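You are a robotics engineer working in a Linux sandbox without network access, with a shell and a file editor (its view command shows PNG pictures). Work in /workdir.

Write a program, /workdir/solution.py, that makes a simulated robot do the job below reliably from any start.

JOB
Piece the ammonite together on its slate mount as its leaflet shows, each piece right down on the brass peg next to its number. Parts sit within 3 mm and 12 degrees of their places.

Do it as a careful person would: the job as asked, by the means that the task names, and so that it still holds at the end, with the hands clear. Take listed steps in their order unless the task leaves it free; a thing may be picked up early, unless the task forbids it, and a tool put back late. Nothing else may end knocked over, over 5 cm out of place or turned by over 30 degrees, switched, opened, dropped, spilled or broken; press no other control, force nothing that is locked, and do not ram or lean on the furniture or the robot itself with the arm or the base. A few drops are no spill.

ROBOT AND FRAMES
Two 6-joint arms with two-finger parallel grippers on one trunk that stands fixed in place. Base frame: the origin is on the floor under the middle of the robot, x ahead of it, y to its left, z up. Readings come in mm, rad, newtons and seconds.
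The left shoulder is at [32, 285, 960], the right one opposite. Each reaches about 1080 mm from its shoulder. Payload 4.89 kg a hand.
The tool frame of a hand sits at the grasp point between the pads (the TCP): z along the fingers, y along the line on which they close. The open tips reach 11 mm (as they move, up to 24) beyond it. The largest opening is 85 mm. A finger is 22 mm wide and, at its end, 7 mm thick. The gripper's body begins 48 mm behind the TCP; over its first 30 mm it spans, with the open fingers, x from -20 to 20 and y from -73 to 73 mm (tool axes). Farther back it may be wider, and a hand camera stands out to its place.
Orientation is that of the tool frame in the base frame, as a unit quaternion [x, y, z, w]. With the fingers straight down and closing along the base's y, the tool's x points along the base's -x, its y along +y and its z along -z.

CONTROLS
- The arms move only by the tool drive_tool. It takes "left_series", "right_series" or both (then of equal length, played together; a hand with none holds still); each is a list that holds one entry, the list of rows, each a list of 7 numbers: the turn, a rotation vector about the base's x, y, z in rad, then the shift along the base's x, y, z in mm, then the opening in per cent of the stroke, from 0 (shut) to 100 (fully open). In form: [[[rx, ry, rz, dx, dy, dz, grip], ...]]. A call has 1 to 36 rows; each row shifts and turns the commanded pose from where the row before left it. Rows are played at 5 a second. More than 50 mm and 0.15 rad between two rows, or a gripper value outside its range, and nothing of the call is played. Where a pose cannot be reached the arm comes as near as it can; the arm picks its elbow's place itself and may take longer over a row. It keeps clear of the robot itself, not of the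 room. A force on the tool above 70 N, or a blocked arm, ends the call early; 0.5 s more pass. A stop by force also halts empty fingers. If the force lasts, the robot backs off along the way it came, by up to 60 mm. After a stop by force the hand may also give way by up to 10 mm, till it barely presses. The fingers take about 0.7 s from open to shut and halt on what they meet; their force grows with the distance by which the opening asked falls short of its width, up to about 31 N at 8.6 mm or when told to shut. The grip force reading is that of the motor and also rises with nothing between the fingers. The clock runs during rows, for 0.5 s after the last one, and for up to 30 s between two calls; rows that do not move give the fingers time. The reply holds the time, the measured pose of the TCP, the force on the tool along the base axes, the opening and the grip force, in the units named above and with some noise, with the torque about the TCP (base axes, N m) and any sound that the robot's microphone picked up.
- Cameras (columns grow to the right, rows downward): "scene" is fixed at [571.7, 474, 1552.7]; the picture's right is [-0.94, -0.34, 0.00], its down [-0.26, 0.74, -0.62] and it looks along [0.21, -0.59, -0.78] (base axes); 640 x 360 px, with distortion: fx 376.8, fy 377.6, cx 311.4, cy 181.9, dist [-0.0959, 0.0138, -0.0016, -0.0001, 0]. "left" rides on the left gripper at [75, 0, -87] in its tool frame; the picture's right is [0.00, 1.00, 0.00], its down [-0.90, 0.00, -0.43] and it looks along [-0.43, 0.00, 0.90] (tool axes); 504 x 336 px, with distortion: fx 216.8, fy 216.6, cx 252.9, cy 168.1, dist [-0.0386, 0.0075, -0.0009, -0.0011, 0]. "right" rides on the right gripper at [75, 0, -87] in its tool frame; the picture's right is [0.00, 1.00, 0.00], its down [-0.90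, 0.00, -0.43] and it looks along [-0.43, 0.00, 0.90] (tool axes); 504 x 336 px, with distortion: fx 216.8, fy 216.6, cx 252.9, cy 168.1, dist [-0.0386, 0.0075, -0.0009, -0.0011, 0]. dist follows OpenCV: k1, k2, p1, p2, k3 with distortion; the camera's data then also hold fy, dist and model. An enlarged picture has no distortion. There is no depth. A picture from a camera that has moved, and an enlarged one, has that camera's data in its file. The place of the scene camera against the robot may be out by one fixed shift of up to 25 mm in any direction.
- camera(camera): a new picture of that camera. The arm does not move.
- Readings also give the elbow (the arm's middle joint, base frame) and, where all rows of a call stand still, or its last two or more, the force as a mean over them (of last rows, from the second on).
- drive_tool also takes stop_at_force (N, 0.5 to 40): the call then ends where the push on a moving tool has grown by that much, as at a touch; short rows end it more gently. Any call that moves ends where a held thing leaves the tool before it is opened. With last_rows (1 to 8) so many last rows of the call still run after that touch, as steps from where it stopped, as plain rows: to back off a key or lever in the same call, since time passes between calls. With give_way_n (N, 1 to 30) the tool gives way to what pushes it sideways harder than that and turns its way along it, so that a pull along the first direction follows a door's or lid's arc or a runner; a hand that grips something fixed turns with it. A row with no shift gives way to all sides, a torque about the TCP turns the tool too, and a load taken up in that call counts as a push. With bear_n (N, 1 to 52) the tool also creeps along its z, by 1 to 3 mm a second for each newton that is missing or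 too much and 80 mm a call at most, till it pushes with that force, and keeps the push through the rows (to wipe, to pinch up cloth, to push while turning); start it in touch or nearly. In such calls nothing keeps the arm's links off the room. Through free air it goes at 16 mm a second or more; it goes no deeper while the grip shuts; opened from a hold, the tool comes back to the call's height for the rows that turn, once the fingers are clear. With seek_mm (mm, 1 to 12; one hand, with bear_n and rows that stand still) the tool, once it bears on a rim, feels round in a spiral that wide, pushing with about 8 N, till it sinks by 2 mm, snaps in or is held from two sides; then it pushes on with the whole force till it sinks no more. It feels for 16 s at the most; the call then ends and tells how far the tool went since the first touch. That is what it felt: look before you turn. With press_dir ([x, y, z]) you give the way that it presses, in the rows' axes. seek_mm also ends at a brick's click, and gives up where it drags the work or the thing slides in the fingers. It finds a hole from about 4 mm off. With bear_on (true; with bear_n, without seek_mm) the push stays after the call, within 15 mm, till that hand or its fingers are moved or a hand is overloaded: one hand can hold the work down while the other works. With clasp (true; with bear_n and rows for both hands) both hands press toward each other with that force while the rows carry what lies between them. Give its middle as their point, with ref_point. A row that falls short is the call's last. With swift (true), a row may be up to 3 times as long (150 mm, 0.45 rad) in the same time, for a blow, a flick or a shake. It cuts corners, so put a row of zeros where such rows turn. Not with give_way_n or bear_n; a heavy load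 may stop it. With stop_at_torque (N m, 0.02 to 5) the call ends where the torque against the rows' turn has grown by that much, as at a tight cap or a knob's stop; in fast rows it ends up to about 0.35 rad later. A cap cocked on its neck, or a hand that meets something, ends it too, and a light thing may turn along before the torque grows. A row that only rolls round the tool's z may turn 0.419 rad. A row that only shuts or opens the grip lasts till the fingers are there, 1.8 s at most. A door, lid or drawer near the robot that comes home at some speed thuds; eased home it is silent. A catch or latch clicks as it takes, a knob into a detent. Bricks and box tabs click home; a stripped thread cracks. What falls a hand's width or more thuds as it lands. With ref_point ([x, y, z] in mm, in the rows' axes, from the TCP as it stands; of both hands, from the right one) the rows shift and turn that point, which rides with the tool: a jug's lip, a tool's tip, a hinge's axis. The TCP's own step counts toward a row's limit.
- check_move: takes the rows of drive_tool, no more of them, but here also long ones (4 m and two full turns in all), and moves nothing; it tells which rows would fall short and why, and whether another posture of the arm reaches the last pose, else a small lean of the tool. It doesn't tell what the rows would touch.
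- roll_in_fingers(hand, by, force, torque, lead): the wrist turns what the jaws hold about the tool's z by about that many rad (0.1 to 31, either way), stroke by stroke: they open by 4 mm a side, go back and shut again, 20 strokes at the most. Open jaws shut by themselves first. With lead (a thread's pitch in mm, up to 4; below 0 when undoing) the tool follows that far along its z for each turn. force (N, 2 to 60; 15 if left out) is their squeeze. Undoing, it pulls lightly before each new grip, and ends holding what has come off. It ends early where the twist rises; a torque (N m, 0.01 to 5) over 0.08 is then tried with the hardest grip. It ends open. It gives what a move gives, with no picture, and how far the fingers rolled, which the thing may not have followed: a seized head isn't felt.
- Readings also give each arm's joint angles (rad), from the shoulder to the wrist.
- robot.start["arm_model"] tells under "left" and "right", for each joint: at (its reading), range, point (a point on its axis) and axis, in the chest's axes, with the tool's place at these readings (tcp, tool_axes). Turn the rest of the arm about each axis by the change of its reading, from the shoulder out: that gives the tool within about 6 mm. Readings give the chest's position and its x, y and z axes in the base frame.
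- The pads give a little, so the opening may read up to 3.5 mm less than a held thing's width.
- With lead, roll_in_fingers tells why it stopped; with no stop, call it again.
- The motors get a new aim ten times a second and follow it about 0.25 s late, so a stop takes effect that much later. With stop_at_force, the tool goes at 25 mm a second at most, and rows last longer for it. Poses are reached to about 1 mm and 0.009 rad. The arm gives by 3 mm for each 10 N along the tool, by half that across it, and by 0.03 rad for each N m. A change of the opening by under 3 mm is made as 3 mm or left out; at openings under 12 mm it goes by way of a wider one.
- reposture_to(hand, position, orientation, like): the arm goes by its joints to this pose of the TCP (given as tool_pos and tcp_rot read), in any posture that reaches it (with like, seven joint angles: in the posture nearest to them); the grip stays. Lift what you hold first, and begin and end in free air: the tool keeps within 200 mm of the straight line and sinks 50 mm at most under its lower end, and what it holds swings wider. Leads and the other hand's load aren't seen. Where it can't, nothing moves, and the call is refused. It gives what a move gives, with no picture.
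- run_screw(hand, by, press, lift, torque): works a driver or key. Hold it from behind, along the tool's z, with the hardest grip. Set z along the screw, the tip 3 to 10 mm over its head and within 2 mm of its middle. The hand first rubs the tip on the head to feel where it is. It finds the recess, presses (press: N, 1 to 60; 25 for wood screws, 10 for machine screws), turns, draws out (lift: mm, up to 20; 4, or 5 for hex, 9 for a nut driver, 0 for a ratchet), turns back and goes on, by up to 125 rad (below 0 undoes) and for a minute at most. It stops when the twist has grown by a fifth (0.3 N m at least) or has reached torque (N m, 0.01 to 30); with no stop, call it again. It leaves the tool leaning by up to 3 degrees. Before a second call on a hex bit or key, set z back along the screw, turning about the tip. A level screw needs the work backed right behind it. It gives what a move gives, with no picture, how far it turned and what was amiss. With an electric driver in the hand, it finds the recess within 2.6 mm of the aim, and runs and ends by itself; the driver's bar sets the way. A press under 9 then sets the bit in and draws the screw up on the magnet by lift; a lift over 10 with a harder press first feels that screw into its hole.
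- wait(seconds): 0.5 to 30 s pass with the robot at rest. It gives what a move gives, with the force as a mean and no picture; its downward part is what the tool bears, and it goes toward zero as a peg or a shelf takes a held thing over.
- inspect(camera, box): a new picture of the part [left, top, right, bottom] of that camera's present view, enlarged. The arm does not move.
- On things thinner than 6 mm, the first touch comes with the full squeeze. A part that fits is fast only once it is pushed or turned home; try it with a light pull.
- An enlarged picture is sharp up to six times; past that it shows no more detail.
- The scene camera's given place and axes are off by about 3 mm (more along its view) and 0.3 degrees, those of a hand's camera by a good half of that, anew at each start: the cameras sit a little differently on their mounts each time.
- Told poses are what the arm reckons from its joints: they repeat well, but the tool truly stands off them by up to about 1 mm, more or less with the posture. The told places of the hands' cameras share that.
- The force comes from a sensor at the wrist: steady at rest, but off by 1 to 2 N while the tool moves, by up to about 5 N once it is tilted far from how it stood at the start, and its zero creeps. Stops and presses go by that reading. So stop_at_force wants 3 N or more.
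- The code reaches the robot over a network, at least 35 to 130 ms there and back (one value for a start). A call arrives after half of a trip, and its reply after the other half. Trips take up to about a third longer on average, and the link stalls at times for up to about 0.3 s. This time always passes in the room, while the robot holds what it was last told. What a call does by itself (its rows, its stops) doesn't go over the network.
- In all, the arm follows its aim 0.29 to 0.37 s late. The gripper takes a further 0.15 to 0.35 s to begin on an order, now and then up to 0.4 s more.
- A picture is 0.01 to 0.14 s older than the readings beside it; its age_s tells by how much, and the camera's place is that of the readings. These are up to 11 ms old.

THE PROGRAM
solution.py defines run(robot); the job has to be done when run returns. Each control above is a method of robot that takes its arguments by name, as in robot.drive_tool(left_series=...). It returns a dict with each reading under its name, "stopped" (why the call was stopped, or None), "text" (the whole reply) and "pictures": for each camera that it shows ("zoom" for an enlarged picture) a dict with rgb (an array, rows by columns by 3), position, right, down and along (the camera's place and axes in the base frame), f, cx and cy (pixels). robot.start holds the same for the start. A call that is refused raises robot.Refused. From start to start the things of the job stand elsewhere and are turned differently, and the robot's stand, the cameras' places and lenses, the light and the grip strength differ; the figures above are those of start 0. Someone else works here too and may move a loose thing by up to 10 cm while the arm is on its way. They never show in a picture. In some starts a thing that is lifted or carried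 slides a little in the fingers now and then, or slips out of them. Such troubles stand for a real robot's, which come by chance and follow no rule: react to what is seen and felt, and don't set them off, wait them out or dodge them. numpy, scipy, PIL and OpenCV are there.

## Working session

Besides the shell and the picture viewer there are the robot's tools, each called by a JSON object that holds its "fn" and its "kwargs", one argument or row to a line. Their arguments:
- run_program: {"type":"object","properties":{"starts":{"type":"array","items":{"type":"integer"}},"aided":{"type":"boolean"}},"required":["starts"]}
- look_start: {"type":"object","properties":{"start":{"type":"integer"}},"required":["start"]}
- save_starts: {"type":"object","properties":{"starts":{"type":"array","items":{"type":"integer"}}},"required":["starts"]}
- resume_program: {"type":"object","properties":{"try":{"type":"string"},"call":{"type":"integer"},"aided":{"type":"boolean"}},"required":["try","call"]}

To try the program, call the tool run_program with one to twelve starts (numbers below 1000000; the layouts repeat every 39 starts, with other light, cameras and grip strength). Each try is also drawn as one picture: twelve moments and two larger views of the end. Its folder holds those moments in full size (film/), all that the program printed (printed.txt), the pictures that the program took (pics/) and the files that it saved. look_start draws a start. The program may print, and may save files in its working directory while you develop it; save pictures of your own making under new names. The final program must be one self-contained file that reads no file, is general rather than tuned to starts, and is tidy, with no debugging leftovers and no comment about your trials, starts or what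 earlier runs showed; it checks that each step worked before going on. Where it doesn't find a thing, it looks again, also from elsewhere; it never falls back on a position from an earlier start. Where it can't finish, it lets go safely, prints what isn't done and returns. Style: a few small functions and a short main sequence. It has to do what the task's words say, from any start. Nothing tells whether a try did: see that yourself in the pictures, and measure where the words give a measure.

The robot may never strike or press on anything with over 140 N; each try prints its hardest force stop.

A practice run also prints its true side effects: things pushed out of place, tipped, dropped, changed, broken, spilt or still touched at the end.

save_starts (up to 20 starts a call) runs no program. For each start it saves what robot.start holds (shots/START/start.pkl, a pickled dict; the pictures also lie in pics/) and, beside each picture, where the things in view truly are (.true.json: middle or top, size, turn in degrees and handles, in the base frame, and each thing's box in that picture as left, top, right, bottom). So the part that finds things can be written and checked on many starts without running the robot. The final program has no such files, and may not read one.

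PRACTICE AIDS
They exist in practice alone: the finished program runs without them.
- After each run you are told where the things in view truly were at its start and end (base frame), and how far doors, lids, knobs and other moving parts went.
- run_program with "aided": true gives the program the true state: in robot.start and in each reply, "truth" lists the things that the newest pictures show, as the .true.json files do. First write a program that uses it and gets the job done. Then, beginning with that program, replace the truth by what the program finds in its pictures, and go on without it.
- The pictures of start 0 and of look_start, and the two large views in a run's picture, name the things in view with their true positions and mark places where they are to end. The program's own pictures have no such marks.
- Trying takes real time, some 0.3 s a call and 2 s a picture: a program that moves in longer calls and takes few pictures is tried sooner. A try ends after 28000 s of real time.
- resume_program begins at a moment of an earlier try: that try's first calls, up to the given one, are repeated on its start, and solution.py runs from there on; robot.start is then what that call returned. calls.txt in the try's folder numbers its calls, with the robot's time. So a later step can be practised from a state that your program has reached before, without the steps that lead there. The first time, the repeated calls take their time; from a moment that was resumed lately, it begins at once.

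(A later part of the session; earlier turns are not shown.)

View /tmp/m.png

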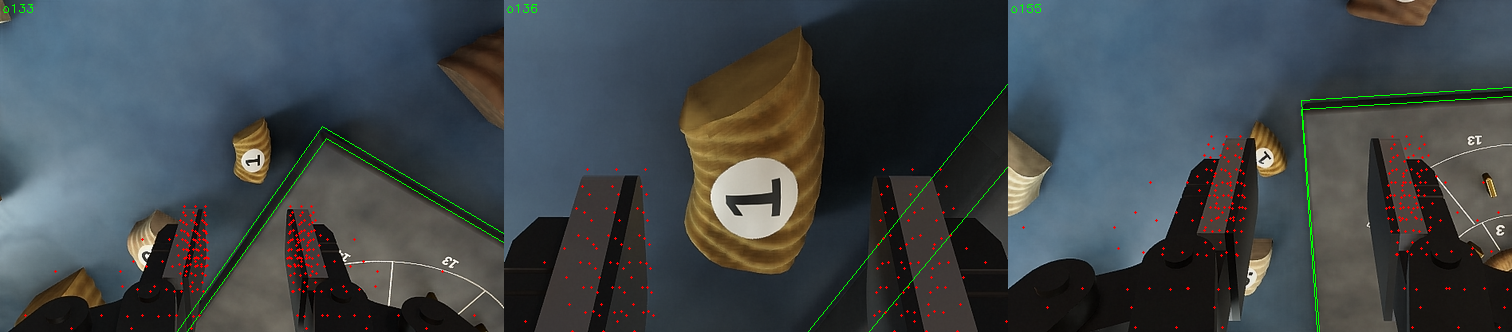

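```bash
cd /workdir && ls dev dev/src 2>/dev/null; ls src 2>/dev/null; cat dev/build.sh; wc -l dev/src/*.py src/*.py 2>/dev/null
```

```text
dev:
brief.sh
build.sh
common.py
ed.py
fitlabel.py
fitlabel2.py
fitmount.py
fitpiece.py
glyph.pkl
glyph.py
glyph2.py
glyphs.txt
io_.py
label.pkl
log.py
mont.py
mount.pkl
piece.pkl
piece2.pkl
piece3.pkl
reach.py
shots
slab.png
sol.py
src_v1
stat.py
strays.pkl
t1.py
t10.py
t11.py
t12.py
t13.py
t14.py
t15.py
t16.py
t17.py
t2.py
t3.py
t4.py
t5.py
t6.py
t7.py
t8.py
t9.py
x_drop.py
x_grip.py
x_survey.py
a_kit.py
b_see.py
b_stray.py
c_arm.py
d_plan.py
e_look.py
f_job.py
cd /workdir
python - "$@" <<'PY'
import glob,sys
t=''.join(open(f).read() for f in sorted(glob.glob('src/[a-z]_*.py')))
t=t.replace('#GLYPHS\n',open('dev/glyphs.txt').read())
open('dev/sol.py','w').write(t)
a=sys.argv[1:]
if a[:1]==['final']:
    t=''.join(l for l in t.splitlines(True) if not l.rstrip().endswith('#DBG')); a=[]
open('solution.py','w').write(t+''.join(open(f).read() for f in a))
PY
  181 src/a_kit.py
  221 src/b_see.py
   65 src/b_stray.py
  127 src/c_arm.py
  311 src/d_plan.py
  171 src/e_look.py
  209 src/f_job.py
 1285 total
```

```bash
cd /workdir && cat src/a_kit.py src/b_see.py
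```

```text
"""Piece the ammonite together on its slate mount.

Lengths are in mm and angles in rad. A pose is a 4 x 4 matrix. The mount's frame has its origin on the
slate under the middle of the spiral. A piece's frame has its origin in the middle of its underside,
where the slot for the peg is, with x pointing away from the middle of the spiral.
"""
from collections import Counter, namedtuple
from functools import lru_cache
from itertools import islice, product

import cv2
import numpy as np
from numpy.linalg import inv, norm
from scipy.ndimage import gaussian_filter1d, map_coordinates
from scipy.optimize import least_squares, minimize
from scipy.sparse.csgraph import dijkstra
from scipy.spatial import ConvexHull
from scipy.spatial.transform import Rotation

# The kit: where the spiral is cut, and the numbers in the leaflet's order.
CUTS = np.radians([156, 208, 250, 300, 338, 384, 418, 461, 493, 534, 564, 602, 630, 665, 695])
NUMBERS = range(1, len(CUTS))
SLATE_CORNERS = np.array([[-117, -125, 0], [133, -125, 0], [133, 95, 0], [-117, 95, 0]], float)
SLATE_THICKNESS = 18
PEG_HEIGHT = 7
# How far outside the spiral the slate's outer numbers are printed.
NUMBER_GAPS = {5: 4.85, 6: 4.85, 7: 4.85, 8: 4.85, 9: 5.85, 10: 5.4, 11: 6.3, 12: 5.8, 13: 5.9, 14: 5.7}

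# Outlines of the printed figures as "right,down" corners; a label's radius is 200.
FIGURES = {
#GLYPHS
}


# ---------------------------------------------------------------- poses

def pose(place=(0, 0, 0), turn=(0, 0, 0)):
    matrix = np.eye(4)
    matrix[:3, :3] = Rotation.from_rotvec(turn).as_matrix()
    matrix[:3, 3] = place
    return matrix


def spin(angle):
    return pose(turn=(0, 0, angle))


def raised(frame, height):
    return pose((0, 0, height)) @ frame


def backed(tool, distance):
    return tool @ pose((0, 0, -distance))


def carry(frame, points):
    return np.asarray(points, float) @ frame[:3, :3].T + frame[:3, 3]


def turn_of(frame):
    return Rotation.from_matrix(frame[:3, :3]).as_rotvec()


def heading(vector):
    return np.arctan2(vector[1], vector[0])


def lean_of(frame, axis=1):
    """The turn that tilts a frame's z away from straight up (axis 1) or straight down (axis -1)."""
    hinge = np.cross([0, 0, axis], frame[:3, 2])
    return hinge / max(norm(hinge), 1e-9) * np.arctan2(norm(hinge), axis * frame[2, 2])


def apart(one, other):
    """Distance and angle between two poses."""
    return norm((one - other)[:3, 3]), norm(turn_of(one @ inv(other)))


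def wrap(angle):
    return (angle + np.pi) % (2 * np.pi) - np.pi


# ---------------------------------------------------------------- the kit's shape

def whorl(angle):
    """Outer radius of the shell; the inner one is half of it."""
    return 108 * 2 ** ((angle - CUTS[-1]) / (2 * np.pi))


def polar(radius, angle, height=0):
    return np.stack(np.broadcast_arrays(radius * np.cos(angle), radius * np.sin(angle), height), -1)


def shell(angle, across):
    """Point on the shell's back; across runs from -1 at the inner wall to 1 at the outer one."""
    radius = whorl(angle)
    dome = 0.36 + 0.64 * (1 - np.abs(across) ** 2.8) ** (1 / 2.8)
    return polar(0.75 * radius + across * (radius / 4 - 0.66), angle, (6.35 + 0.3116 * radius) * dome)


def middle(number):
    return (CUTS[number - 1] + CUTS[number]) / 2


def height(number):
    return shell(middle(number), 0)[2]


@lru_cache(None)
def seat(number):
    """Pose of a piece on the mount."""
    return spin(middle(number)) @ pose((0.75 * whorl(middle(number)), 0, 0))


def centre_of(number):
    return np.array([0, 0, 0.43 * height(number)])


def shell_points(first, last, count):
    """Points all through the shell between two angles."""
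    back = shell(np.linspace(first, last, count)[:, None], np.sin(np.linspace(-np.pi / 2, np.pi / 2, 17)))
    return np.vstack([back.reshape(-1, 3) * [1, 1, share] for share in (0, 0.5, 1)])


@lru_cache(None)
def solid(number):
    """Points all through a piece."""
    return carry(inv(seat(number)), shell_points(CUTS[number - 1] + 0.012, CUTS[number] - 0.012, 17))


def block(xs, ys, zs):
    return np.array(list(product(xs, ys, zs)), float)


CORE = shell_points(CUTS[0] - 2 * np.pi, CUTS[0], 60) * [1, 1, 0.62]
PEG = block((-6, 0, 6), (-2, 2), (0, PEG_HEIGHT))


def in_shell(points, first, last, margin, flatten=1.0):
    """Whether any of these points of the mount's frame is within margin of the shell between two angles."""
    radius, centre = np.hypot(points[:, 0], points[:, 1]) + 1e-6, (first + last) / 2
    angle = centre + wrap(np.arctan2(points[:, 1], points[:, 0]) - centre)
    across = (np.abs(radius - 0.75 * whorl(angle)) - margin) / (whorl(angle) / 4 - 0.66)
    over = (across < 1) & (np.abs(angle - centre) < (last - first) / 2 + margin / radius)
    return (points[over, 2] < shell(angle[over], across[over].clip(0, 1))[:, 2] * flatten + margin).any()


def over_slate(points, margin):
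    return ((points[:, :2] > SLATE_CORNERS[0, :2] - margin) & (points[:, :2] < SLATE_CORNERS[2, :2] + margin)).all(1)


def label_radius(number):
    return min(0.161 * whorl(middle(number)), 9.05)


def on_label(number, spots):
    """Points of a piece under these (right, down) spots of its label."""
    radius, size = whorl(middle(number)), label_radius(number)
    angle = middle(number) + spots[..., 0] * size / (0.75 * radius)
    across = spots[..., 1] * size / (1 + 2.75 / radius) / (radius / 4 - 0.66)
    return carry(inv(seat(number)), shell(angle, across.clip(-1, 1)))


def numeral(number):
    """Outlines of a printed number, in label radii."""
    text = f"{number}." if number in (6, 9) else str(number)
    widths = np.array([100 if figure == "." else 200 for figure in text])
    centres = np.cumsum(widths) - widths / 2 - widths.sum() / 2
    scale = (0.714 if number > 9 else 1) / 200
    return [(np.array([corner.split(",") for corner in outline.split()], float) + [centre, 0]) * scale
            for figure, centre in zip(text, centres) for outline in FIGURES[figure].split("/")]


def dashes(lines, spacing, closed=False):
    """Cut lines into short stretches, each given by its two ends."""
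    found = []
    for line in lines:
        for start, end in zip(line, np.roll(line, -1, 0) if closed else line[1:]):
            count = max(1, round(norm(end - start) / spacing))
            found += [start + np.outer([i + 0.45, i + 0.55], end - start) / count for i in range(count)]
    return np.array(found)


# ---------------------------------------------------------------- pictures

class View:
    """A picture and the pose of its camera."""

    def __init__(self, picture, correction=np.eye(4)):
        axes = np.stack([picture[axis] for axis in ("right", "down", "along")], 1)
        self.told = pose(picture["position"], Rotation.from_matrix(axes).as_rotvec())
        self.camera = self.told @ correction
        self.rgb = picture["rgb"].astype(np.float32)
        self.focal = np.array([picture["f"], picture.get("fy", picture["f"])])
        self.centre = np.array([picture["cx"], picture["cy"]])
        self.lens = picture.get("dist", np.zeros(5))

    def project(self, points):
        seen = carry(inv(self.camera), points)
        x, y = (np.clip(seen[..., i] / np.maximum(seen[..., 2], 1e-3), -2, 2) for i in (0, 1))
        k1, k2, p1, p2, k3 = self.lens
        r2 = x * x + y * y
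        bulge = 1 + r2 * (k1 + r2 * (k2 + r2 * k3))
        bent = [x * bulge + 2 * p1 * x * y + p2 * (r2 + 2 * x * x),
                y * bulge + 2 * p2 * x * y + p1 * (r2 + 2 * y * y)]
        return np.stack(bent, -1) * self.focal + self.centre

    def scale(self, point):
        """Pixels per mm at a point."""
        return self.focal[0] / max(carry(inv(self.camera), point)[2], 1)

    def colours(self, pixels):
        """The colours on a grid of pixels, NaN outside the picture."""
        return cv2.remap(self.rgb, pixels.astype(np.float32), None, cv2.INTER_LINEAR,
                         borderValue=(np.nan,) * 3)

    def flattened(self, frame, reach, step):
        """Points and brightness of a square in a frame's x-y plane; rows run along x, columns along y."""
        axis = np.arange(-reach, reach + step / 2, step)
        points = np.stack(np.broadcast_arrays(axis[:, None], axis, 0), -1)
        return points, np.nan_to_num(self.colours(self.project(carry(frame, points))).min(2), nan=255)


def ink_edge(colours, blur):
    """Strength of a step from dark to bright along each row."""
    return gaussian_filter1d(colours.min(2), blur, order=1) * blur * 2.5


def any_edge(colours, blur):
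    return norm(gaussian_filter1d(colours, blur, axis=1, order=1), axis=2) * blur * 2.5


def white_line(colours, blur):
    smooth, side = gaussian_filter1d(colours.min(2), blur), int(4 * blur)
    flanks = np.array([np.roll(smooth, side, 1), np.roll(smooth, -side, 1)])
    return np.where(smooth - flanks.max(0) > 10, smooth - flanks.mean(0), 0)


def locate(view, stretches, strength, width, span):
    """Search span mm to either side of each stretch: is it seen, at which pixel, and across what."""
    ends, scale = view.project(stretches), view.scale(stretches.mean((0, 1)))
    along = ends[:, 1] - ends[:, 0]
    across = along[:, ::-1] * [1, -1] / (norm(along, axis=1, keepdims=True) + 1e-9)
    blur = max(1.2, 2 * width * scale)
    rim, count = int(5 * blur), max(3, int(2 * span * scale))
    offsets = np.arange(-count - rim, count + rim + 1) / 2
    colours = view.colours(ends.mean(1)[:, None] + offsets[:, None] * across[:, None])
    score = np.nan_to_num(strength(colours, blur))[:, rim:-rim]
    peak = score[:, 1:-1].argmax(1) + 1
    before, top, after = (score[np.arange(len(score)), peak + i] for i in (-1, 0, 1))
    offset = offsets[peak + rim] + (before - after) / (4 * np.minimum(before - 2 * top + after, -1e-6))
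    seen = (top > 11) & (top >= np.maximum(before, after)) & np.isfinite(colours).all((1, 2))
    return seen, ends.mean(1) + offset[:, None] * across, across / scale


def track(view, marks, guess, slack, spans):
    """Fit a thing's pose to a picture of its marks, within slack of the guess.

    Returns the pose and, for each set of marks, how many were found where the pose puts them.
    """
    shift, pixel = np.zeros(6), 1 / view.scale(guess[:3, 3])
    noise, stiffness = 0.04 + 0.35 * pixel, 1 / np.square(slack)
    points = np.concatenate([stretches.mean(1) for stretches, _, _ in marks])
    for span in np.maximum(spans, 1.5 * pixel):
        now = guess @ pose(shift[:3], shift[3:])
        hits = [locate(view, carry(now, stretches), strength, width, span) for stretches, strength, width in marks]
        seen, pixels, across = map(np.concatenate, zip(*hits))

        def misses(trial):
            return ((view.project(carry(guess @ pose(trial[:3], trial[3:]), points)) - pixels) * across).sum(1)

        for _ in range(4):
            miss = misses(shift)
            slopes = np.stack([(misses(shift + step) - miss) / 1e-5 for step in np.eye(6) * 1e-5], 1)
            weighted = slopes.T * seen / (1 + (2.5 * miss / span) ** 2) ** 2 / noise ** 2
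            shift -= np.linalg.solve(weighted @ slopes + np.diag(stiffness), weighted @ miss + stiffness * shift)
    found = np.split(seen & (np.abs(misses(shift)) < span / 2), np.cumsum([len(hit[0]) for hit in hits])[:-1])
    return guess @ pose(shift[:3], shift[3:]), [part.sum() for part in found]


# ---------------------------------------------------------------- finding the mount

@lru_cache(None)
def printed_marks(covered):
    """Stretches of the white lines and numbers that this many pieces leave bare on the slate."""
    angles = np.arange(CUTS[covered] + 0.05, CUTS[-1], 0.03)
    lines = [polar(whorl(angles) - 0.5, angles)]
    lines += [polar(whorl(cut) * np.array([0.55, 0.96]), cut) for cut in CUTS[min(covered + 1, 14):]]
    figures = [np.c_[outline[::-1] * [1, -1] * (6.3 if number > 9 else 5.8), np.zeros(len(outline))]
               + polar(whorl(middle(number)) + gap, middle(number))
               for number, gap in NUMBER_GAPS.items() for outline in numeral(number)]
    return [(dashes(lines, 2), white_line, 0.25), (dashes(figures, 2, closed=True), ink_edge, 0.15)]


def spot_mount(view, centre, marks):
    """Rough pose of the mount within 300 mm of centre, whose height is taken for that of the slate."""
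    step, size = 1.5, 80
    points, grey = view.flattened(pose(centre), 420, step)
    ridges = cv2.morphologyEx(grey, cv2.MORPH_TOPHAT, np.ones((5, 5)))
    ridges = cv2.GaussianBlur(np.minimum(ridges, 40), (0, 0), 1.2)
    spots = np.concatenate([stretches[:, 0] for stretches, _, _ in marks])
    best = (-np.inf, None)
    for angle in np.radians(np.arange(0, 360, 2)):
        pattern = np.zeros((2 * size + 1, 2 * size + 1), np.float32)
        pattern[tuple(np.round(carry(spin(angle), spots)[:, :2] / step + size).astype(int).T)] = 1
        pattern = cv2.GaussianBlur(pattern, (0, 0), 1) - cv2.GaussianBlur(pattern, (0, 0), 3)
        _, score, _, (column, row) = cv2.minMaxLoc(cv2.matchTemplate(ridges, pattern, cv2.TM_CCORR))
        if score > best[0]:
            best = (score, pose(centre + points[row + size, column + size], (0, 0, angle)))
    return best[1]


def calibrate(views, mounts):
    """How a hand's camera truly sits, and the mount's pose, from its fits in views from several sides."""
    def misfit(trial):
        correction, mount = pose(trial[:3], trial[3:6]), mounts[0] @ pose(trial[6:9], trial[9:])
        gaps = [inv(mount) @ view.told @ correction @ inv(view.camera) @ seen for view, seen in zip(views, mounts)]
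        return np.r_[np.ravel([[*gap[:3, 3], *150 * turn_of(gap)] for gap in gaps]),
                     trial[:3] / 10, trial[3:6] * 50, lean_of(mount) * 300]

    best = least_squares(misfit, np.zeros(12), x_scale=np.repeat([1, 0.01, 1, 0.01], 3), loss="soft_l1").x
    return pose(best[:3], best[3:6]), mounts[0] @ pose(best[6:9], best[9:])


# ---------------------------------------------------------------- finding the pieces

LABEL_DISC = (np.hypot(*np.mgrid[-12:13, -12:13]) < 11).astype(np.float32)
PIECE_SLACK = (10, 10, 1.5, 0.03, 0.03, 0.3)


@lru_cache(None)
def label_patterns(number):
    """The label's picture, 12 pixels to its radius, at every 10 degrees that the piece may be turned."""
    drawing = np.zeros((125, 125), np.float32)
    cv2.fillPoly(drawing, [np.round(outline * 60 + 62).astype(np.int32) for outline in numeral(number)], 1)
    patterns = []
    for degrees in range(0, 360, 10):
        turned = cv2.warpAffine(drawing, cv2.getRotationMatrix2D((62, 62), degrees, 1), (125, 125))
        pattern = cv2.GaussianBlur(turned, (0, 0), 3.5)[2::5, 2::5]
        pattern = (pattern - pattern[LABEL_DISC > 0].mean()) * LABEL_DISC
        patterns.append(pattern / norm(pattern))
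    return patterns


def spot_labels(view, number, frame, reach):
    """Rough poses, in a frame's x-y plane and within reach of its origin, at which a piece's label matches."""
    size = label_radius(number)
    points, grey = view.flattened(frame @ pose((0, 0, height(number))), reach + size, size / 12.5)
    paper = cv2.morphologyEx(grey, cv2.MORPH_CLOSE, np.ones((7, 7)))
    ink = cv2.GaussianBlur((paper - grey) / (paper + 20), (0, 0), 0.7)
    total, squares = (cv2.matchTemplate(image, LABEL_DISC, cv2.TM_CCORR) for image in (ink, ink ** 2))
    spread = np.sqrt(np.maximum(squares - total ** 2 / LABEL_DISC.sum(), 0.05 ** 2 * LABEL_DISC.sum()))
    scores = np.array([cv2.matchTemplate(ink, pattern, cv2.TM_CCORR) for pattern in label_patterns(number)])
    best = scores.max(0) / spread
    peaks = np.argwhere((best > 0.6) & (best == cv2.dilate(best, np.ones((25, 25)))))
    guesses = []
    for row, column in sorted(peaks, key=lambda peak: -best[tuple(peak)])[:4]:
        score = scores[:, row, column]
        guesses += [frame @ pose(points[row + 12, column + 12], (0, 0, np.radians(10 * turn)))
                    for turn in (score.argmax(), score.argmax() - 18) if score[turn] > 0.8 * score.max()]
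    return guesses


@lru_cache(None)
def piece_marks(number, end=None):
    """Stretches of a piece's number and label and, if asked for, of the foot of one of its two ends."""
    rim = polar(1, np.linspace(2 * np.pi, 0, 41))[:, :2]
    marks = [(on_label(number, dashes(numeral(number), 0.08, closed=True)), ink_edge, 0.12),
             (on_label(number, dashes([rim], 1)), ink_edge, 0.12)]
    if end is not None:
        cut = CUTS[number - 1 + end]
        foot = polar(whorl(cut) * np.array([0.56, 0.92]), cut) + polar(0.69 - 1.38 * end, cut + np.pi / 2)
        marks.append((carry(inv(seat(number)), dashes([foot], 1)), any_edge, 0.15))
    return marks


def read_labels(view, frame, reach, numbers=NUMBERS):
    """Poses, by number, of the pieces that stand about in a frame's x-y plane within reach of its origin."""
    fits = []
    for number in numbers:
        marks = piece_marks(number)
        for guess in spot_labels(view, number, frame, reach):
            piece, (ink, rim) = track(view, marks, guess, PIECE_SLACK, (1.5, 1, 0.6, 0.5))
            if ink > 0.75 * len(marks[0][0]) and rim > 0.25 * len(marks[1][0]):
                fits.append(((ink + 2 * rim) * label_radius(number), number, piece))
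    pieces, taken = {}, []
    for _, number, piece in sorted(fits, key=lambda fit: -fit[0]):
        pixel = view.project(carry(piece, [0, 0, height(number)]))
        if all(norm(pixel - other) > 12 * view.scale(piece[:3, 3]) for other in taken):
            pieces.setdefault(number, piece)
            taken.append(pixel)
    return pieces


def measure_piece(arm, number, guess, by_end=True):
    """The exact pose of a piece that is near the guess and near the camera, or None if it is not there."""
    view = arm.zoom(carry(guess, [0, 0, height(number) / 2]), 14 + height(number) / 2)
    piece = view and read_labels(view, guess, 14).get(number)
    if piece is None or not by_end:
        return piece
    end = int(carry(inv(piece), view.camera[:3, 3])[1] > 0)
    return track(view, piece_marks(number, end), piece, PIECE_SLACK, (1, 0.6, 0.4))[0]
```

```bash
cd /workdir && cat src/b_stray.py src/c_arm.py
```

```text
# ---------------------------------------------------------------- finding a piece that has tipped over

def warmth(colours):
    return (colours[..., 0] - colours[..., 2]) / (colours.sum(-1) + 30)


def paint(image, view, points, value):
    """Fill the outline that a body with these points has in a view."""
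    return cv2.fillConvexPoly(image, cv2.convexHull((view.project(points) * 8).astype(np.int32)), value, shift=3)


def stray_stone(view, slate_warmth, mount, bodies):
    """For each pixel, how much it speaks for a stray piece; nothing where a known body is in the way.

    The stone is warmer in colour than the slate, or very bright; the table is colder.
    """
    colours = cv2.medianBlur(view.rgb, 3)
    warm, light = warmth(colours), colours.sum(2) + 30
    slab = carry(mount, np.vstack([SLATE_CORNERS, SLATE_CORNERS - [0, 0, SLATE_THICKNESS]]))
    neutral = paint(np.float32(0.5) * (light > 280), view, slab, -0.5)
    evidence = np.select([warm > slate_warmth + 0.015 + 15 / light,
                          (light > 560) & (warm > min(-0.02, slate_warmth - 0.04)),
                          warm < slate_warmth - 0.04], [1, 0.7, -1], neutral).astype(np.float32)
    for points in bodies:
        paint(evidence, view, points, 0)
    return evidence


def spot_stray(views, evidence, number, places):
    """Which of these places shows a piece-sized lump of stone in all views, and how clearly."""
    scores = []
    for view, image in zip(views, evidence):
        size = 0.35 * height(number) * view.scale(places.mean(0))
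        lumps = cv2.GaussianBlur(image, (0, 0), size) - cv2.GaussianBlur(image.clip(0, 1), (0, 0), 4 * size)
        scores.append(map_coordinates(lumps, view.project(places).T[::-1], order=1))
    score = np.mean(scores, 0)
    return places[score.argmax()], score.max()


def fit_outline(views, evidence, number, centre):
    """The pose, turned any way, in which a piece covers the most stone and the least else."""
    centring = pose(-centre_of(number))
    body = carry(centring, solid(number)[ConvexHull(solid(number)).vertices] * [1, 1, 0.97])

    def misfit(piece):
        masks = (paint(np.zeros(view.rgb.shape[:2], np.uint8), view, carry(piece, body), 1) for view in views)
        return -sum(cv2.mean(image, mask)[0] * cv2.countNonZero(mask) for image, mask in zip(evidence, masks))

    def polish(piece, steps, size):
        def moved(trial):
            return piece @ pose(trial[:3], trial[3:] * 2 / height(number))
        options = {"maxfev": steps, "initial_simplex": size * np.eye(7, 6)}
        return moved(minimize(lambda trial: misfit(moved(trial)), np.zeros(6), method="Nelder-Mead", options=options).x)

    found = []
    for seed in range(2):
        pieces = [pose(centre, turn) for turn in Rotation.random(1000, random_state=seed).as_rotvec()]
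        for keep, steps, size in ((30, 70, 4), (8, 200, 2), (2, 300, 1)):
            pieces = [polish(piece, steps, size) for piece in sorted(pieces, key=misfit)[:keep]]
        found = sorted(found + pieces, key=misfit)
        centre = found[0][:3, 3]
    print("  outline", [(round(misfit(g)), round(np.degrees(apart(g, found[0])[1]))) for g in found])  #DBG
    return found[0] @ centring


# ---------------------------------------------------------------- the arms

DOWN = pose(turn=(0, np.pi, 0))
CAMERA_DOWN = pose(turn=polar(np.pi, np.pi / 4))
STROKE = 85
FULL_STRETCH = 808
FULL_ROLL = np.radians(168)


class Setback(Exception):
    """A step did not work."""


class GivingUp(Exception):
    """The job cannot be finished."""


class Arm:
    """One arm with its hand and its camera."""

    def __init__(self, robot, side):
        self.robot, self.side = robot, side
        self.sign = 1 if side == "left" else -1
        self.root = np.add(robot.start["chest position"], robot.start["arm_model"][side]["point"][0])
        self.opening = STROKE
        self.read(robot.start)
        self.finder = View(robot.start["pictures"][side])
        self.mounting = inv(self.tool) @ self.finder.told
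        self.correction = np.eye(4)
        self.slate_warmth = 0
        self.slate_level = None

    def read(self, reply):
        turn = Rotation.from_quat(reply[f"{self.side}_tcp_rot"]).as_rotvec()
        self.tool = pose(reply[f"{self.side}_tool_pos"], turn)
        self.width = reply[f"{self.side}_grip_width"]
        self.holding = reply[f"{self.side}_grasp_force"] > 8 and self.width > max(10, self.opening + 1)
        self.stopped = reply.get("stopped")
        self.reply = reply  #DBG

    def posture(self, tool):
        """How far the arm stretches for a pose, how far its wrist rolls, and the hand's unwrapped yaw."""
        wrist = tool[:3, 3] - 242 * tool[:3, 2] - self.root
        swing = heading(wrist) + self.sign * np.arcsin(134 / max(np.hypot(*wrist[:2]), 134))
        sideways = polar(1, swing + np.pi / 2)
        link = np.cross(tool[:3, 2], sideways)
        link /= norm(link)
        roll = np.arctan2(np.cross(link, tool[:3, 0]) @ tool[:3, 2], -link @ tool[:3, 0])
        yaw = heading(-(pose(turn=-lean_of(tool, -1)) @ tool)[:3, 0])
        stretch = norm(wrist - 100 * link - sideways * (wrist @ sideways))
        return stretch, roll, swing + roll + wrap(yaw - swing - roll)

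    def reaches(self, tool):
        stretch, roll, _ = self.posture(tool)
        return stretch < FULL_STRETCH and abs(roll) < FULL_ROLL

    def path(self, start, goal, step):
        """Poses on the straight way to goal; the wrist takes the way round that its joint allows."""
        ends = np.array([[*tool[:3, 3], *lean_of(tool, -1), self.posture(tool)[2]] for tool in (start, goal)])
        way = ends[1] - ends[0]
        count = int(max(norm(way[:3]) / step, (norm(way[3:6]) + abs(way[6])) / 0.14)) + 1
        return [pose(stop[:3], stop[3:6]) @ spin(stop[6]) @ DOWN for stop in np.linspace(*ends, count + 1)]

    def drive(self, rows, **options):
        """Play rows of turn and shift; False if the robot stopped them."""
        rows = [[*map(float, row), 100 * self.opening / STROKE] for row in rows]
        for first in range(0, len(rows), 36):
            self.read(self.robot.drive_tool(**{f"{self.side}_series": [rows[first:first + 36]]}, **options))
            if self.stopped:
                return False
        return True

    def follow(self, path, **options):
        rows = [[*turn_of(b @ inv(a)), *(b - a)[:3, 3]] for a, b in zip([self.tool] + path[1:], path[1:])]
        return self.drive(rows + [np.zeros(6)] * 2, **options)

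    def slide(self, goal, step=40, **options):
        """Go straight towards goal; False if the robot stopped on the way."""
        return self.follow(self.path(self.tool, goal, step), **options)

    def confirm(self, goal):
        if self.stopped or apart(goal, self.tool)[0] > 5:
            raise Setback(f"the {self.side} hand did not get where it was sent: {self.stopped}")

    def go(self, goal, step=40, **options):
        if self.slide(goal, step, **options) and apart(goal, self.tool)[0] > 3:
            self.slide(goal, step, **options)
        self.confirm(goal)

    def grip(self, opening):
        self.opening = float(np.clip(opening, 0, STROKE))
        self.drive(np.zeros((3, 6)))

    def gaze(self, target, yaw, tilt, distance):
        """Pose from which the camera looks at target, tilted towards yaw, or the nearest one in reach."""
        camera = pose(target) @ spin(yaw) @ pose(turn=(0, -tilt, 0)) @ CAMERA_DOWN @ pose((0, 0, -distance))
        tool = camera @ inv(self.mounting)
        while self.posture(tool)[0] > FULL_STRETCH - 15:
            tool = pose(polar(-5, heading(tool[:3, 3] - self.root))) @ tool
        return tool

    def settle(self, goal):
        """Creep onto goal; the joints do not follow the smallest steps at once."""
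        for _ in range(5):
            way, turn = (goal - self.tool)[:3, 3], turn_of(goal @ inv(self.tool))
            if norm(way * [1, 1, 0.4]) < 0.45 and norm(turn) < 0.015:
                return
            self.drive([[*turn * (norm(turn) > 0.01), *way * (1 if norm(way) > 1.5 else 0.6)], np.zeros(6)])

    def zoom(self, point, reach):
        """Enlarged picture of what lies within reach of a point, or None if that is out of view."""
        self.finder.camera = self.tool @ self.mounting @ self.correction
        pixel, size = self.finder.project(point), np.array(self.finder.rgb.shape[1::-1])
        if (pixel < 10).any() or (pixel > size - 10).any():
            return None
        half = size * np.clip(reach * self.finder.scale(point) / size[1], 1 / 12, 1 / 2)
        pixel = np.clip(pixel, half, size - half)
        box = [int(edge) for edge in (*(pixel - half), *(pixel + half))]
        view = View(self.robot.inspect(camera=self.side, box=box)["pictures"]["zoom"], self.correction)
        self.tool = view.told @ inv(self.mounting)
        return view

    def park(self):
        self.slide(raised(self.tool, max(0, min(60, self.root[2] - self.tool[2, 3]))))
        self.slide(pose(self.root + [430, 0, 60]) @ DOWN)
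```

```bash
cd /workdir && cat src/d_plan.py
```

```text
# ---------------------------------------------------------------- grasps

Grasp = namedtuple("Grasp", "cost tool width early", defaults=[0])
SPIRAL_PITCH = np.arctan(np.log(2) / (2 * np.pi))
BY_ENDS = spin(-SPIRAL_PITCH)
BY_WALLS = spin(np.pi / 2 - SPIRAL_PITCH)
BY_FACES = pose(turn=(np.pi / 2, 0, 0))


def fingertip(opening):
    """How far the fingers reach beyond the tool's origin."""
    return np.interp(opening, [21, 38, 56, 70, 85], [23.7, 22.5, 19.6, 16, 10.6])


def fingers(opening):
    """Points on each of the two fingers, in the tool's frame."""
    finger = np.vstack([block(np.linspace(-11, 11, 7), (0, 3.5, 7), (0, -4, -9, -17)),
                        block((-10, 0, 10), (0, 9, 17), (-18, -28, -38)),
                        block((-18, 0, 18), (0, 15, 30), (-42, -55))]) + [0, opening / 2, fingertip(opening)]
    return finger, finger * [1, -1, 1]


@lru_cache(None)
def hand_points(opening):
    """Points on the fingers, the gripper's body and the camera."""
    return np.vstack([*fingers(opening), block((-22, 22), np.linspace(-73, 73, 11), (-48, -78)),
                      block((-45, 45), (-45, 0, 45), (-100, -150)), block((55, 75, 97), (-20, 0, 20), (-75, -110))])


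@lru_cache(None)
def stance(side, pitch, cant):
    """The hand turned to either side, leaning by so many degrees along its pads and across them."""
    return spin(side * np.pi) @ DOWN @ pose(turn=(0, np.radians(pitch), 0)) @ pose(turn=(np.radians(cant), 0, 0))


def grasp(number, tips, cost):
    """The grasp that has the ends of the fingers at about this pose in a piece's frame."""
    local = carry(inv(tips), solid(number))
    held = local[(np.abs(local[:, 0]) < 11) & (local[:, 2] < 0), 1]
    width = np.ptp(held)
    return Grasp(cost, tips @ pose((0, held.min() + width / 2, -fingertip(width))), round(width))


@lru_cache(None)
def seating_grasps(number):
    """Grasps by the inner and the outer wall, which leave a piece's two ends free; best first.

    The fingers slip off the upper half of a piece. Where the inner whorl is in the way of a lower grasp,
    the piece is let go early: on its peg, but this many mm short of the slate.
    """
    found = []
    for side, pitch, cant, share in product((0, 1), range(-15, 46, 5), range(-12, 13, 4), np.arange(0.4, 0.65, 0.03)):
        level = share + np.abs(np.sin(np.radians([pitch, cant]))) @ [-5, whorl(middle(number)) / 8] / height(number)
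        cost = abs(pitch) / 10 + max(0, -pitch) / 10 + abs(cant) / 4 + max(0, level - 0.4) * 8 + max(0, level - 0.5) * 25
        if level < 0.57:
            hold = grasp(number, raised(BY_WALLS @ stance(side, pitch, cant), share * height(number)), cost)
            found += [hold._replace(cost=cost + early ** 2 / 10, early=early) for early in (0, 2, 3, 4)]
    return sorted(found, key=lambda hold: hold.cost)


def fetching_grasps(number, piece):
    """Grasps from above on a piece that may lie any way up; best first."""
    size, corner = height(number), solid(number)[np.argsort(solid(number)[:, 1])[[0, -1]], 0].mean()
    axes = [(0, raised(BY_WALLS, 0.42 * size)), (2, raised(BY_WALLS, 0.55 * size)), (1, raised(BY_FACES, size / 2)),
            (1.5, pose((corner - 2, 0, 0.35 * size)) @ BY_ENDS), (2.5, pose((corner - 2, 0, 0.1 * size)) @ BY_ENDS),
            (4, raised(BY_ENDS, 0.35 * size))]
    found = []
    for (cost, axis), side, pitch, cant in product(axes, (0, 1), range(0, 360, 10), (-10, 0, 10)):
        tips = axis @ stance(side, pitch, cant)
        lean = np.degrees(norm(lean_of(piece @ tips, -1)))
        for shift, depth in product((-7, 0, 7), (0, 3, 7)) if lean < 55 else ():
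            off_centre = abs(carry(inv(tips), centre_of(number))[0] - shift)
            found.append(grasp(number, tips @ pose((shift, 0, depth)),
                               cost + lean / 10 + abs(cant) / 5 + off_centre / 10 + (7 - depth) / 7))
    return sorted(found, key=lambda hold: hold.cost)


def resting_poses(number):
    """The ways in which a piece can lie on the table: upright, on either end, and on its outer wall."""
    half = (CUTS[number] - CUTS[number - 1]) / 2
    ups = [(0, 0, 1), (np.sin(half), np.cos(half), 0), (np.sin(half), -np.cos(half), 0), (-0.96, 0.13, -0.25)]
    turns = [pose(turn=Rotation.align_vectors([(0, 0, 1)], [up])[0].as_rotvec()) @ pose(-centre_of(number)) for up in ups]
    return [raised(turn, -carry(turn, solid(number))[:, 2].min()) for turn in turns]


# ---------------------------------------------------------------- planning

CLEAR_HEIGHT = 65
RELEASE_GAP = 5
CARRY_MARGIN = 7
ENTRY = pose((10, 10, 0))
HANDOVER = (680, 0)


def standing_off(tool, number):
    """The pose, straight back from a grasp, in which the open hand is just clear of the piece."""
    return backed(tool, 0.7 * height(number) + 8)


class Transfer:
    """Ways of carrying a piece level from one pose to another; grip is the tool's pose in its frame."""

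    def __init__(self, arm, grip, start, goal):
        self.arm, self.ends = arm, np.array([start[:2, 3], goal[:2, 3]])
        self.level = max(start[2, 3], goal[2, 3])
        self.swing = arm.posture(goal @ grip)[2] - arm.posture(start @ grip)[2]
        self.tilt = turn_of(spin(-self.swing) @ goal @ inv(start))
        self.hand = pose(-start[:3, 3]) @ start @ grip

    def tool(self, x, y, share):
        """The tool's pose when the piece is at x, y and has done this share of its turn."""
        return pose((x, y, self.level), (0, 0, self.swing * share)) @ pose(turn=self.tilt * share) @ self.hand

    def paths(self, route):
        """The tool's poses along a route, with the piece turned on the way, or at one of the corners."""
        done = np.cumsum(norm(np.diff(route, axis=0, prepend=route[:1]), axis=1) + 1e-3)
        plans = [np.c_[route, done / done[-1]]]
        plans += [np.c_[np.insert(route, i, route[i], 0), np.arange(len(route) + 1) > i] for i in range(len(route))]
        for keys in plans:
            counts = np.abs(np.diff(keys, axis=0)) @ [1 / 28, 1 / 28, (abs(self.swing) + norm(self.tilt)) / 0.13]
            steps = [np.linspace(a, b, int(count) + 2)[1:] for a, b, count in zip(keys, keys[1:], counts)]
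            yield [self.tool(*key) for key in np.vstack([[*route[0], 0], *steps])]

    def out_of_reach(self, tools):
        return sum(not self.arm.reaches(raised(tool, 20)) for tool in tools)

    def is_straight(self):
        return not self.out_of_reach(next(self.paths(self.ends))[1:])

    def corners(self, places):
        """Those of the places that are not far out of the way and where the piece can be turned; nearest first."""
        detours = [norm(self.ends - place, axis=1).sum() - norm(np.diff(self.ends, axis=0)) for place in places]
        return [place for detour, place in sorted(zip(detours, places))
                if detour < 300 and not self.out_of_reach(self.tool(*place, share) for share in np.linspace(0, 1, 5))]


class Scene:
    """What is known: the mount's pose, the poses of the loose pieces, which of these were found by their
    outline alone (unread), where the lost ones were last, and which are fitted."""

    def __init__(self):
        self.mount = None
        self.loose = {}
        self.unread = set()
        self.lost = {}
        self.fitted = set()
        self.failed_grasps = []
        self.table = np.empty((0, 2), np.float32)

    def missing(self):
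        return [number for number in NUMBERS if number not in self.fitted]

    def lose(self, number, piece):
        self.lost[number] = piece[:3, 3]
        self.loose.pop(number, None)
        self.fitted.discard(number)

    def note(self, pieces):
        """Take in pieces whose labels were read, if they stand upright and touch nothing."""
        for number, piece in pieces.items():
            if (number not in self.fitted and norm(lean_of(piece)) < 0.12
                    and abs((piece - self.ground(piece[:3, 3]))[2, 3]) < 5
                    and not self.blocked(carry(raised(piece, 7), solid(number)), 1, number)):
                self.loose[number] = piece
                self.unread.discard(number)
                self.add_table(piece[None, :3, 3])

    def marks(self):
        return printed_marks(max(self.fitted, default=0))

    def on_table(self, place):
        return pose((place[0], place[1], self.mount[2, 3] - SLATE_THICKNESS))

    def on_slate(self, place, margin=0):
        return over_slate(carry(inv(self.mount), [[place[0], place[1], self.mount[2, 3]]]), margin)[0]

    def ground(self, place):
        return raised(self.on_table(place), SLATE_THICKNESS * self.on_slate(place))

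    def aloft(self, tool):
        """A pose, raised if need be until the whole hand is above everything on the table."""
        return raised(tool, max(0, self.mount[2, 3] + CLEAR_HEIGHT - carry(tool, hand_points(40))[:, 2].min()))

    def add_table(self, points):
        """Things were seen standing at these points, so the table reaches that far."""
        self.table = cv2.convexHull(np.vstack([self.table, points[:, :2]], dtype=np.float32))[:, 0]

    def table_grid(self, step):
        grid = product(*map(np.arange, self.table.min(0), self.table.max(0), (step, step)))
        return [place for place in grid if cv2.pointPolygonTest(self.table, tuple(map(float, place)), True) > -10]

    def bodies(self, spare):
        """Points of each thing on the slate and of each loose piece but the spared one."""
        fixed = [CORE] + [carry(seat(number), solid(number) if number in self.fitted else PEG) for number in NUMBERS]
        return ([carry(self.mount, points) for points in fixed]
                + [carry(piece, solid(number)) for number, piece in self.loose.items() if number != spare])

    def blocked(self, points, margin, spare=None):
        """Whether any of the points comes within margin of anything but the spared piece."""
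        local = carry(inv(self.mount), points)
        low = local[local[:, 2] < PEG_HEIGHT + margin]
        return ((low[:, 2] < margin - SLATE_THICKNESS * ~over_slate(low, margin)).any()
                or any((np.abs(carry(inv(seat(number)), low)[:, :2]) < PEG.max(0)[:2] + margin).all(1).any()
                       for number in NUMBERS if len(low))
                or in_shell(local, CUTS[0] - 2 * np.pi, CUTS[0], margin, flatten=0.62)
                or any(in_shell(local, CUTS[number - 1], CUTS[number], margin) for number in self.fitted)
                or any(in_shell(carry(seat(number) @ inv(piece), points), CUTS[number - 1], CUTS[number], margin)
                       for number, piece in self.loose.items()
                       if number != spare and norm(points - piece[:3, 3], axis=1).min() < 65))

    def opening_for(self, arm, number, hold, piece):
        """The opening with which an arm can come down on a loose piece, or 0 if it cannot."""
        tool = piece @ hold.tool
        if any(np.less(apart(tool, failed), (6, 0.3)).all() for failed in self.failed_grasps):
            return 0
        if arm.reaches(tool) and arm.reaches(raised(tool, 30)) and arm.reaches(self.aloft(standing_off(tool, number))):
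            for opening in (min(hold.width + gap, STROKE) for gap in (16, 12, 8)):
                if not self.blocked(carry(raised(tool, -2), hand_points(opening)), 1.5, number):
                    return opening
        return 0

    def can_seat(self, arm, number, hold):
        place = self.mount @ seat(number)
        tool = raised(place, hold.early) @ hold.tool
        return (arm.reaches(tool) and arm.reaches(raised(place @ ENTRY, 25) @ hold.tool)
                and not self.blocked(carry(tool, hand_points(hold.width + RELEASE_GAP)), 0.2, number))

    def free_places(self, number, near):
        """Level places where a piece can be set down, clear of the other things; nearest first, the slate last."""
        size = norm(solid(number)[:, :2], axis=1).max()
        ring = polar((size + 8) * np.array([[0], [0.5], [1]]), np.arange(16) * np.pi / 8, 9).reshape(-1, 3)
        places = [self.ground(place) for place in self.table_grid(20)
                  if self.on_slate(place, -0.8 * size) == self.on_slate(place)]
        return sorted((place for place in places if not self.blocked(carry(place, ring), 8, number)),
                      key=lambda place: (self.on_slate(place[:3, 3]), norm((place - near)[:2, 3])))

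    def stops(self, arm, number, hold, rest, places):
        """Poses in which an arm can set down a piece that it holds in this way; least turned first."""
        if carry(rest @ hold.tool, hand_points(hold.width + 16))[:, 2].min() > 3.5:
            yaw = heading((self.loose[number] @ inv(rest))[:3, 0])
            for place, turn in product(places, np.radians(sorted(range(-180, 180, 30), key=abs))):
                stop = place @ spin(yaw + turn) @ rest
                if (self.opening_for(arm, number, hold, stop) > hold.width + 10
                        and Transfer(arm, hold.tool, self.loose[number], stop).is_straight()):
                    yield stop

    def plan(self, arms, number):
        """The arm, the grasp, and where on the table the piece has to go first, if it does."""
        piece = self.loose[number]
        seating = ((arm, hold) for hold in seating_grasps(number) for arm in arms if self.can_seat(arm, number, hold))
        seating = list(islice(seating, 150))
        seating = [(arm, hold) for arm, hold in seating if hold.cost < seating[0][1].cost + 1.6]
        for arm, hold in () if number in self.unread else seating:
            if self.opening_for(arm, number, hold, piece):
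                return arm, hold, None

        def ready(stop):
            """Whether the piece can be taken from here to its peg, even if it ends up a little off."""
            return any(all(self.opening_for(arm, number, hold, pose(polar(8, 0)) @ stop @ spin(slip)) for slip in (-0.2, 0.2))
                       for arm, hold in seating[:4])

        fetching = ((arm, hold) for hold in fetching_grasps(number, piece) for arm in arms
                    if self.opening_for(arm, number, hold, piece))
        fetching, places = list(islice(fetching, 300)), self.free_places(number, piece)
        upright = resting_poses(number)[0]
        setting = [(arm, hold) for arm, hold in fetching if next(self.stops(arm, number, hold, upright, places), None) is not None]
        for arm, hold in setting[:6]:
            for stop in filter(ready, self.stops(arm, number, hold, upright, places)):
                return arm, hold, stop
        return self.any_stop(number, fetching, pose((*HANDOVER, 0)))

    def any_stop(self, number, holds, near):
        """An arm and grasp out of holds, and a free place on the table for the piece, upright if possible."""
        places = self.free_places(number, near)
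        for rest, (arm, hold) in product(resting_poses(number), holds):
            for stop in self.stops(arm, number, hold, rest, places):
                return arm, hold, stop
        raise Setback(f"no way to move piece {number}")

    def route(self, number, corners):
        """The way from the first corner to the last that keeps over level ground, where a piece would land upright."""
        cell, origin = 4, self.table.min(0) - 250
        slate = carry(self.mount, block(*map(np.arange, SLATE_CORNERS[0, :2], SLATE_CORNERS[2, :2], (2, 2)), [0]))
        points = np.vstack([slate, *self.bodies(number)])
        ground = np.full(((np.ptp(self.table, axis=0) + 500) // cell).astype(int), self.mount[2, 3] - SLATE_THICKNESS)
        np.maximum.at(ground, tuple(((points[:, :2] - origin) // cell).astype(int).T), points[:, 2])
        footprint = cv2.getStructuringElement(cv2.MORPH_ELLIPSE, (2 * round(height(number) / cell) + 1,) * 2)
        toll = 1 + cv2.morphologyEx(ground, cv2.MORPH_GRADIENT, footprint)
        samples = np.linspace(corners[:, None], corners[None], 80, dtype=np.float32)
        tolls = toll[tuple(np.moveaxis(((samples - origin) // cell).astype(int), -1, 0))].mean(0)
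        costs = tolls * norm(corners[:, None] - corners, axis=2) + 30
        following = dijkstra(costs, indices=len(corners) - 1, return_predecessors=True)[1]
        way = [0]
        while following[way[-1]] >= 0:
            way.append(following[way[-1]])
        return corners[way]

    def flight(self, arm, number, grip, goal):
        """The tool's poses for carrying a piece to over goal, as low as the things on the way allow."""
        transfer = Transfer(arm, grip, arm.tool @ inv(grip), goal)
        (first, last), corners = transfer.ends, transfer.corners(self.table_grid(30))
        routes = [self.route(number, np.array([first, *corners, last])), [first, last], [first, *corners[:1], last]]
        path = min((tools for route in routes for tools in transfer.paths(np.array(route))), key=transfer.out_of_reach)
        load = np.vstack([carry(inv(grip), solid(number)[::2]), hand_points(round(arm.width))])
        lift = 12
        for tool in path:
            while self.blocked(carry(raised(tool, lift), load), CARRY_MARGIN, number):
                lift += 3
        return [raised(tool, lift) for tool in path]
```

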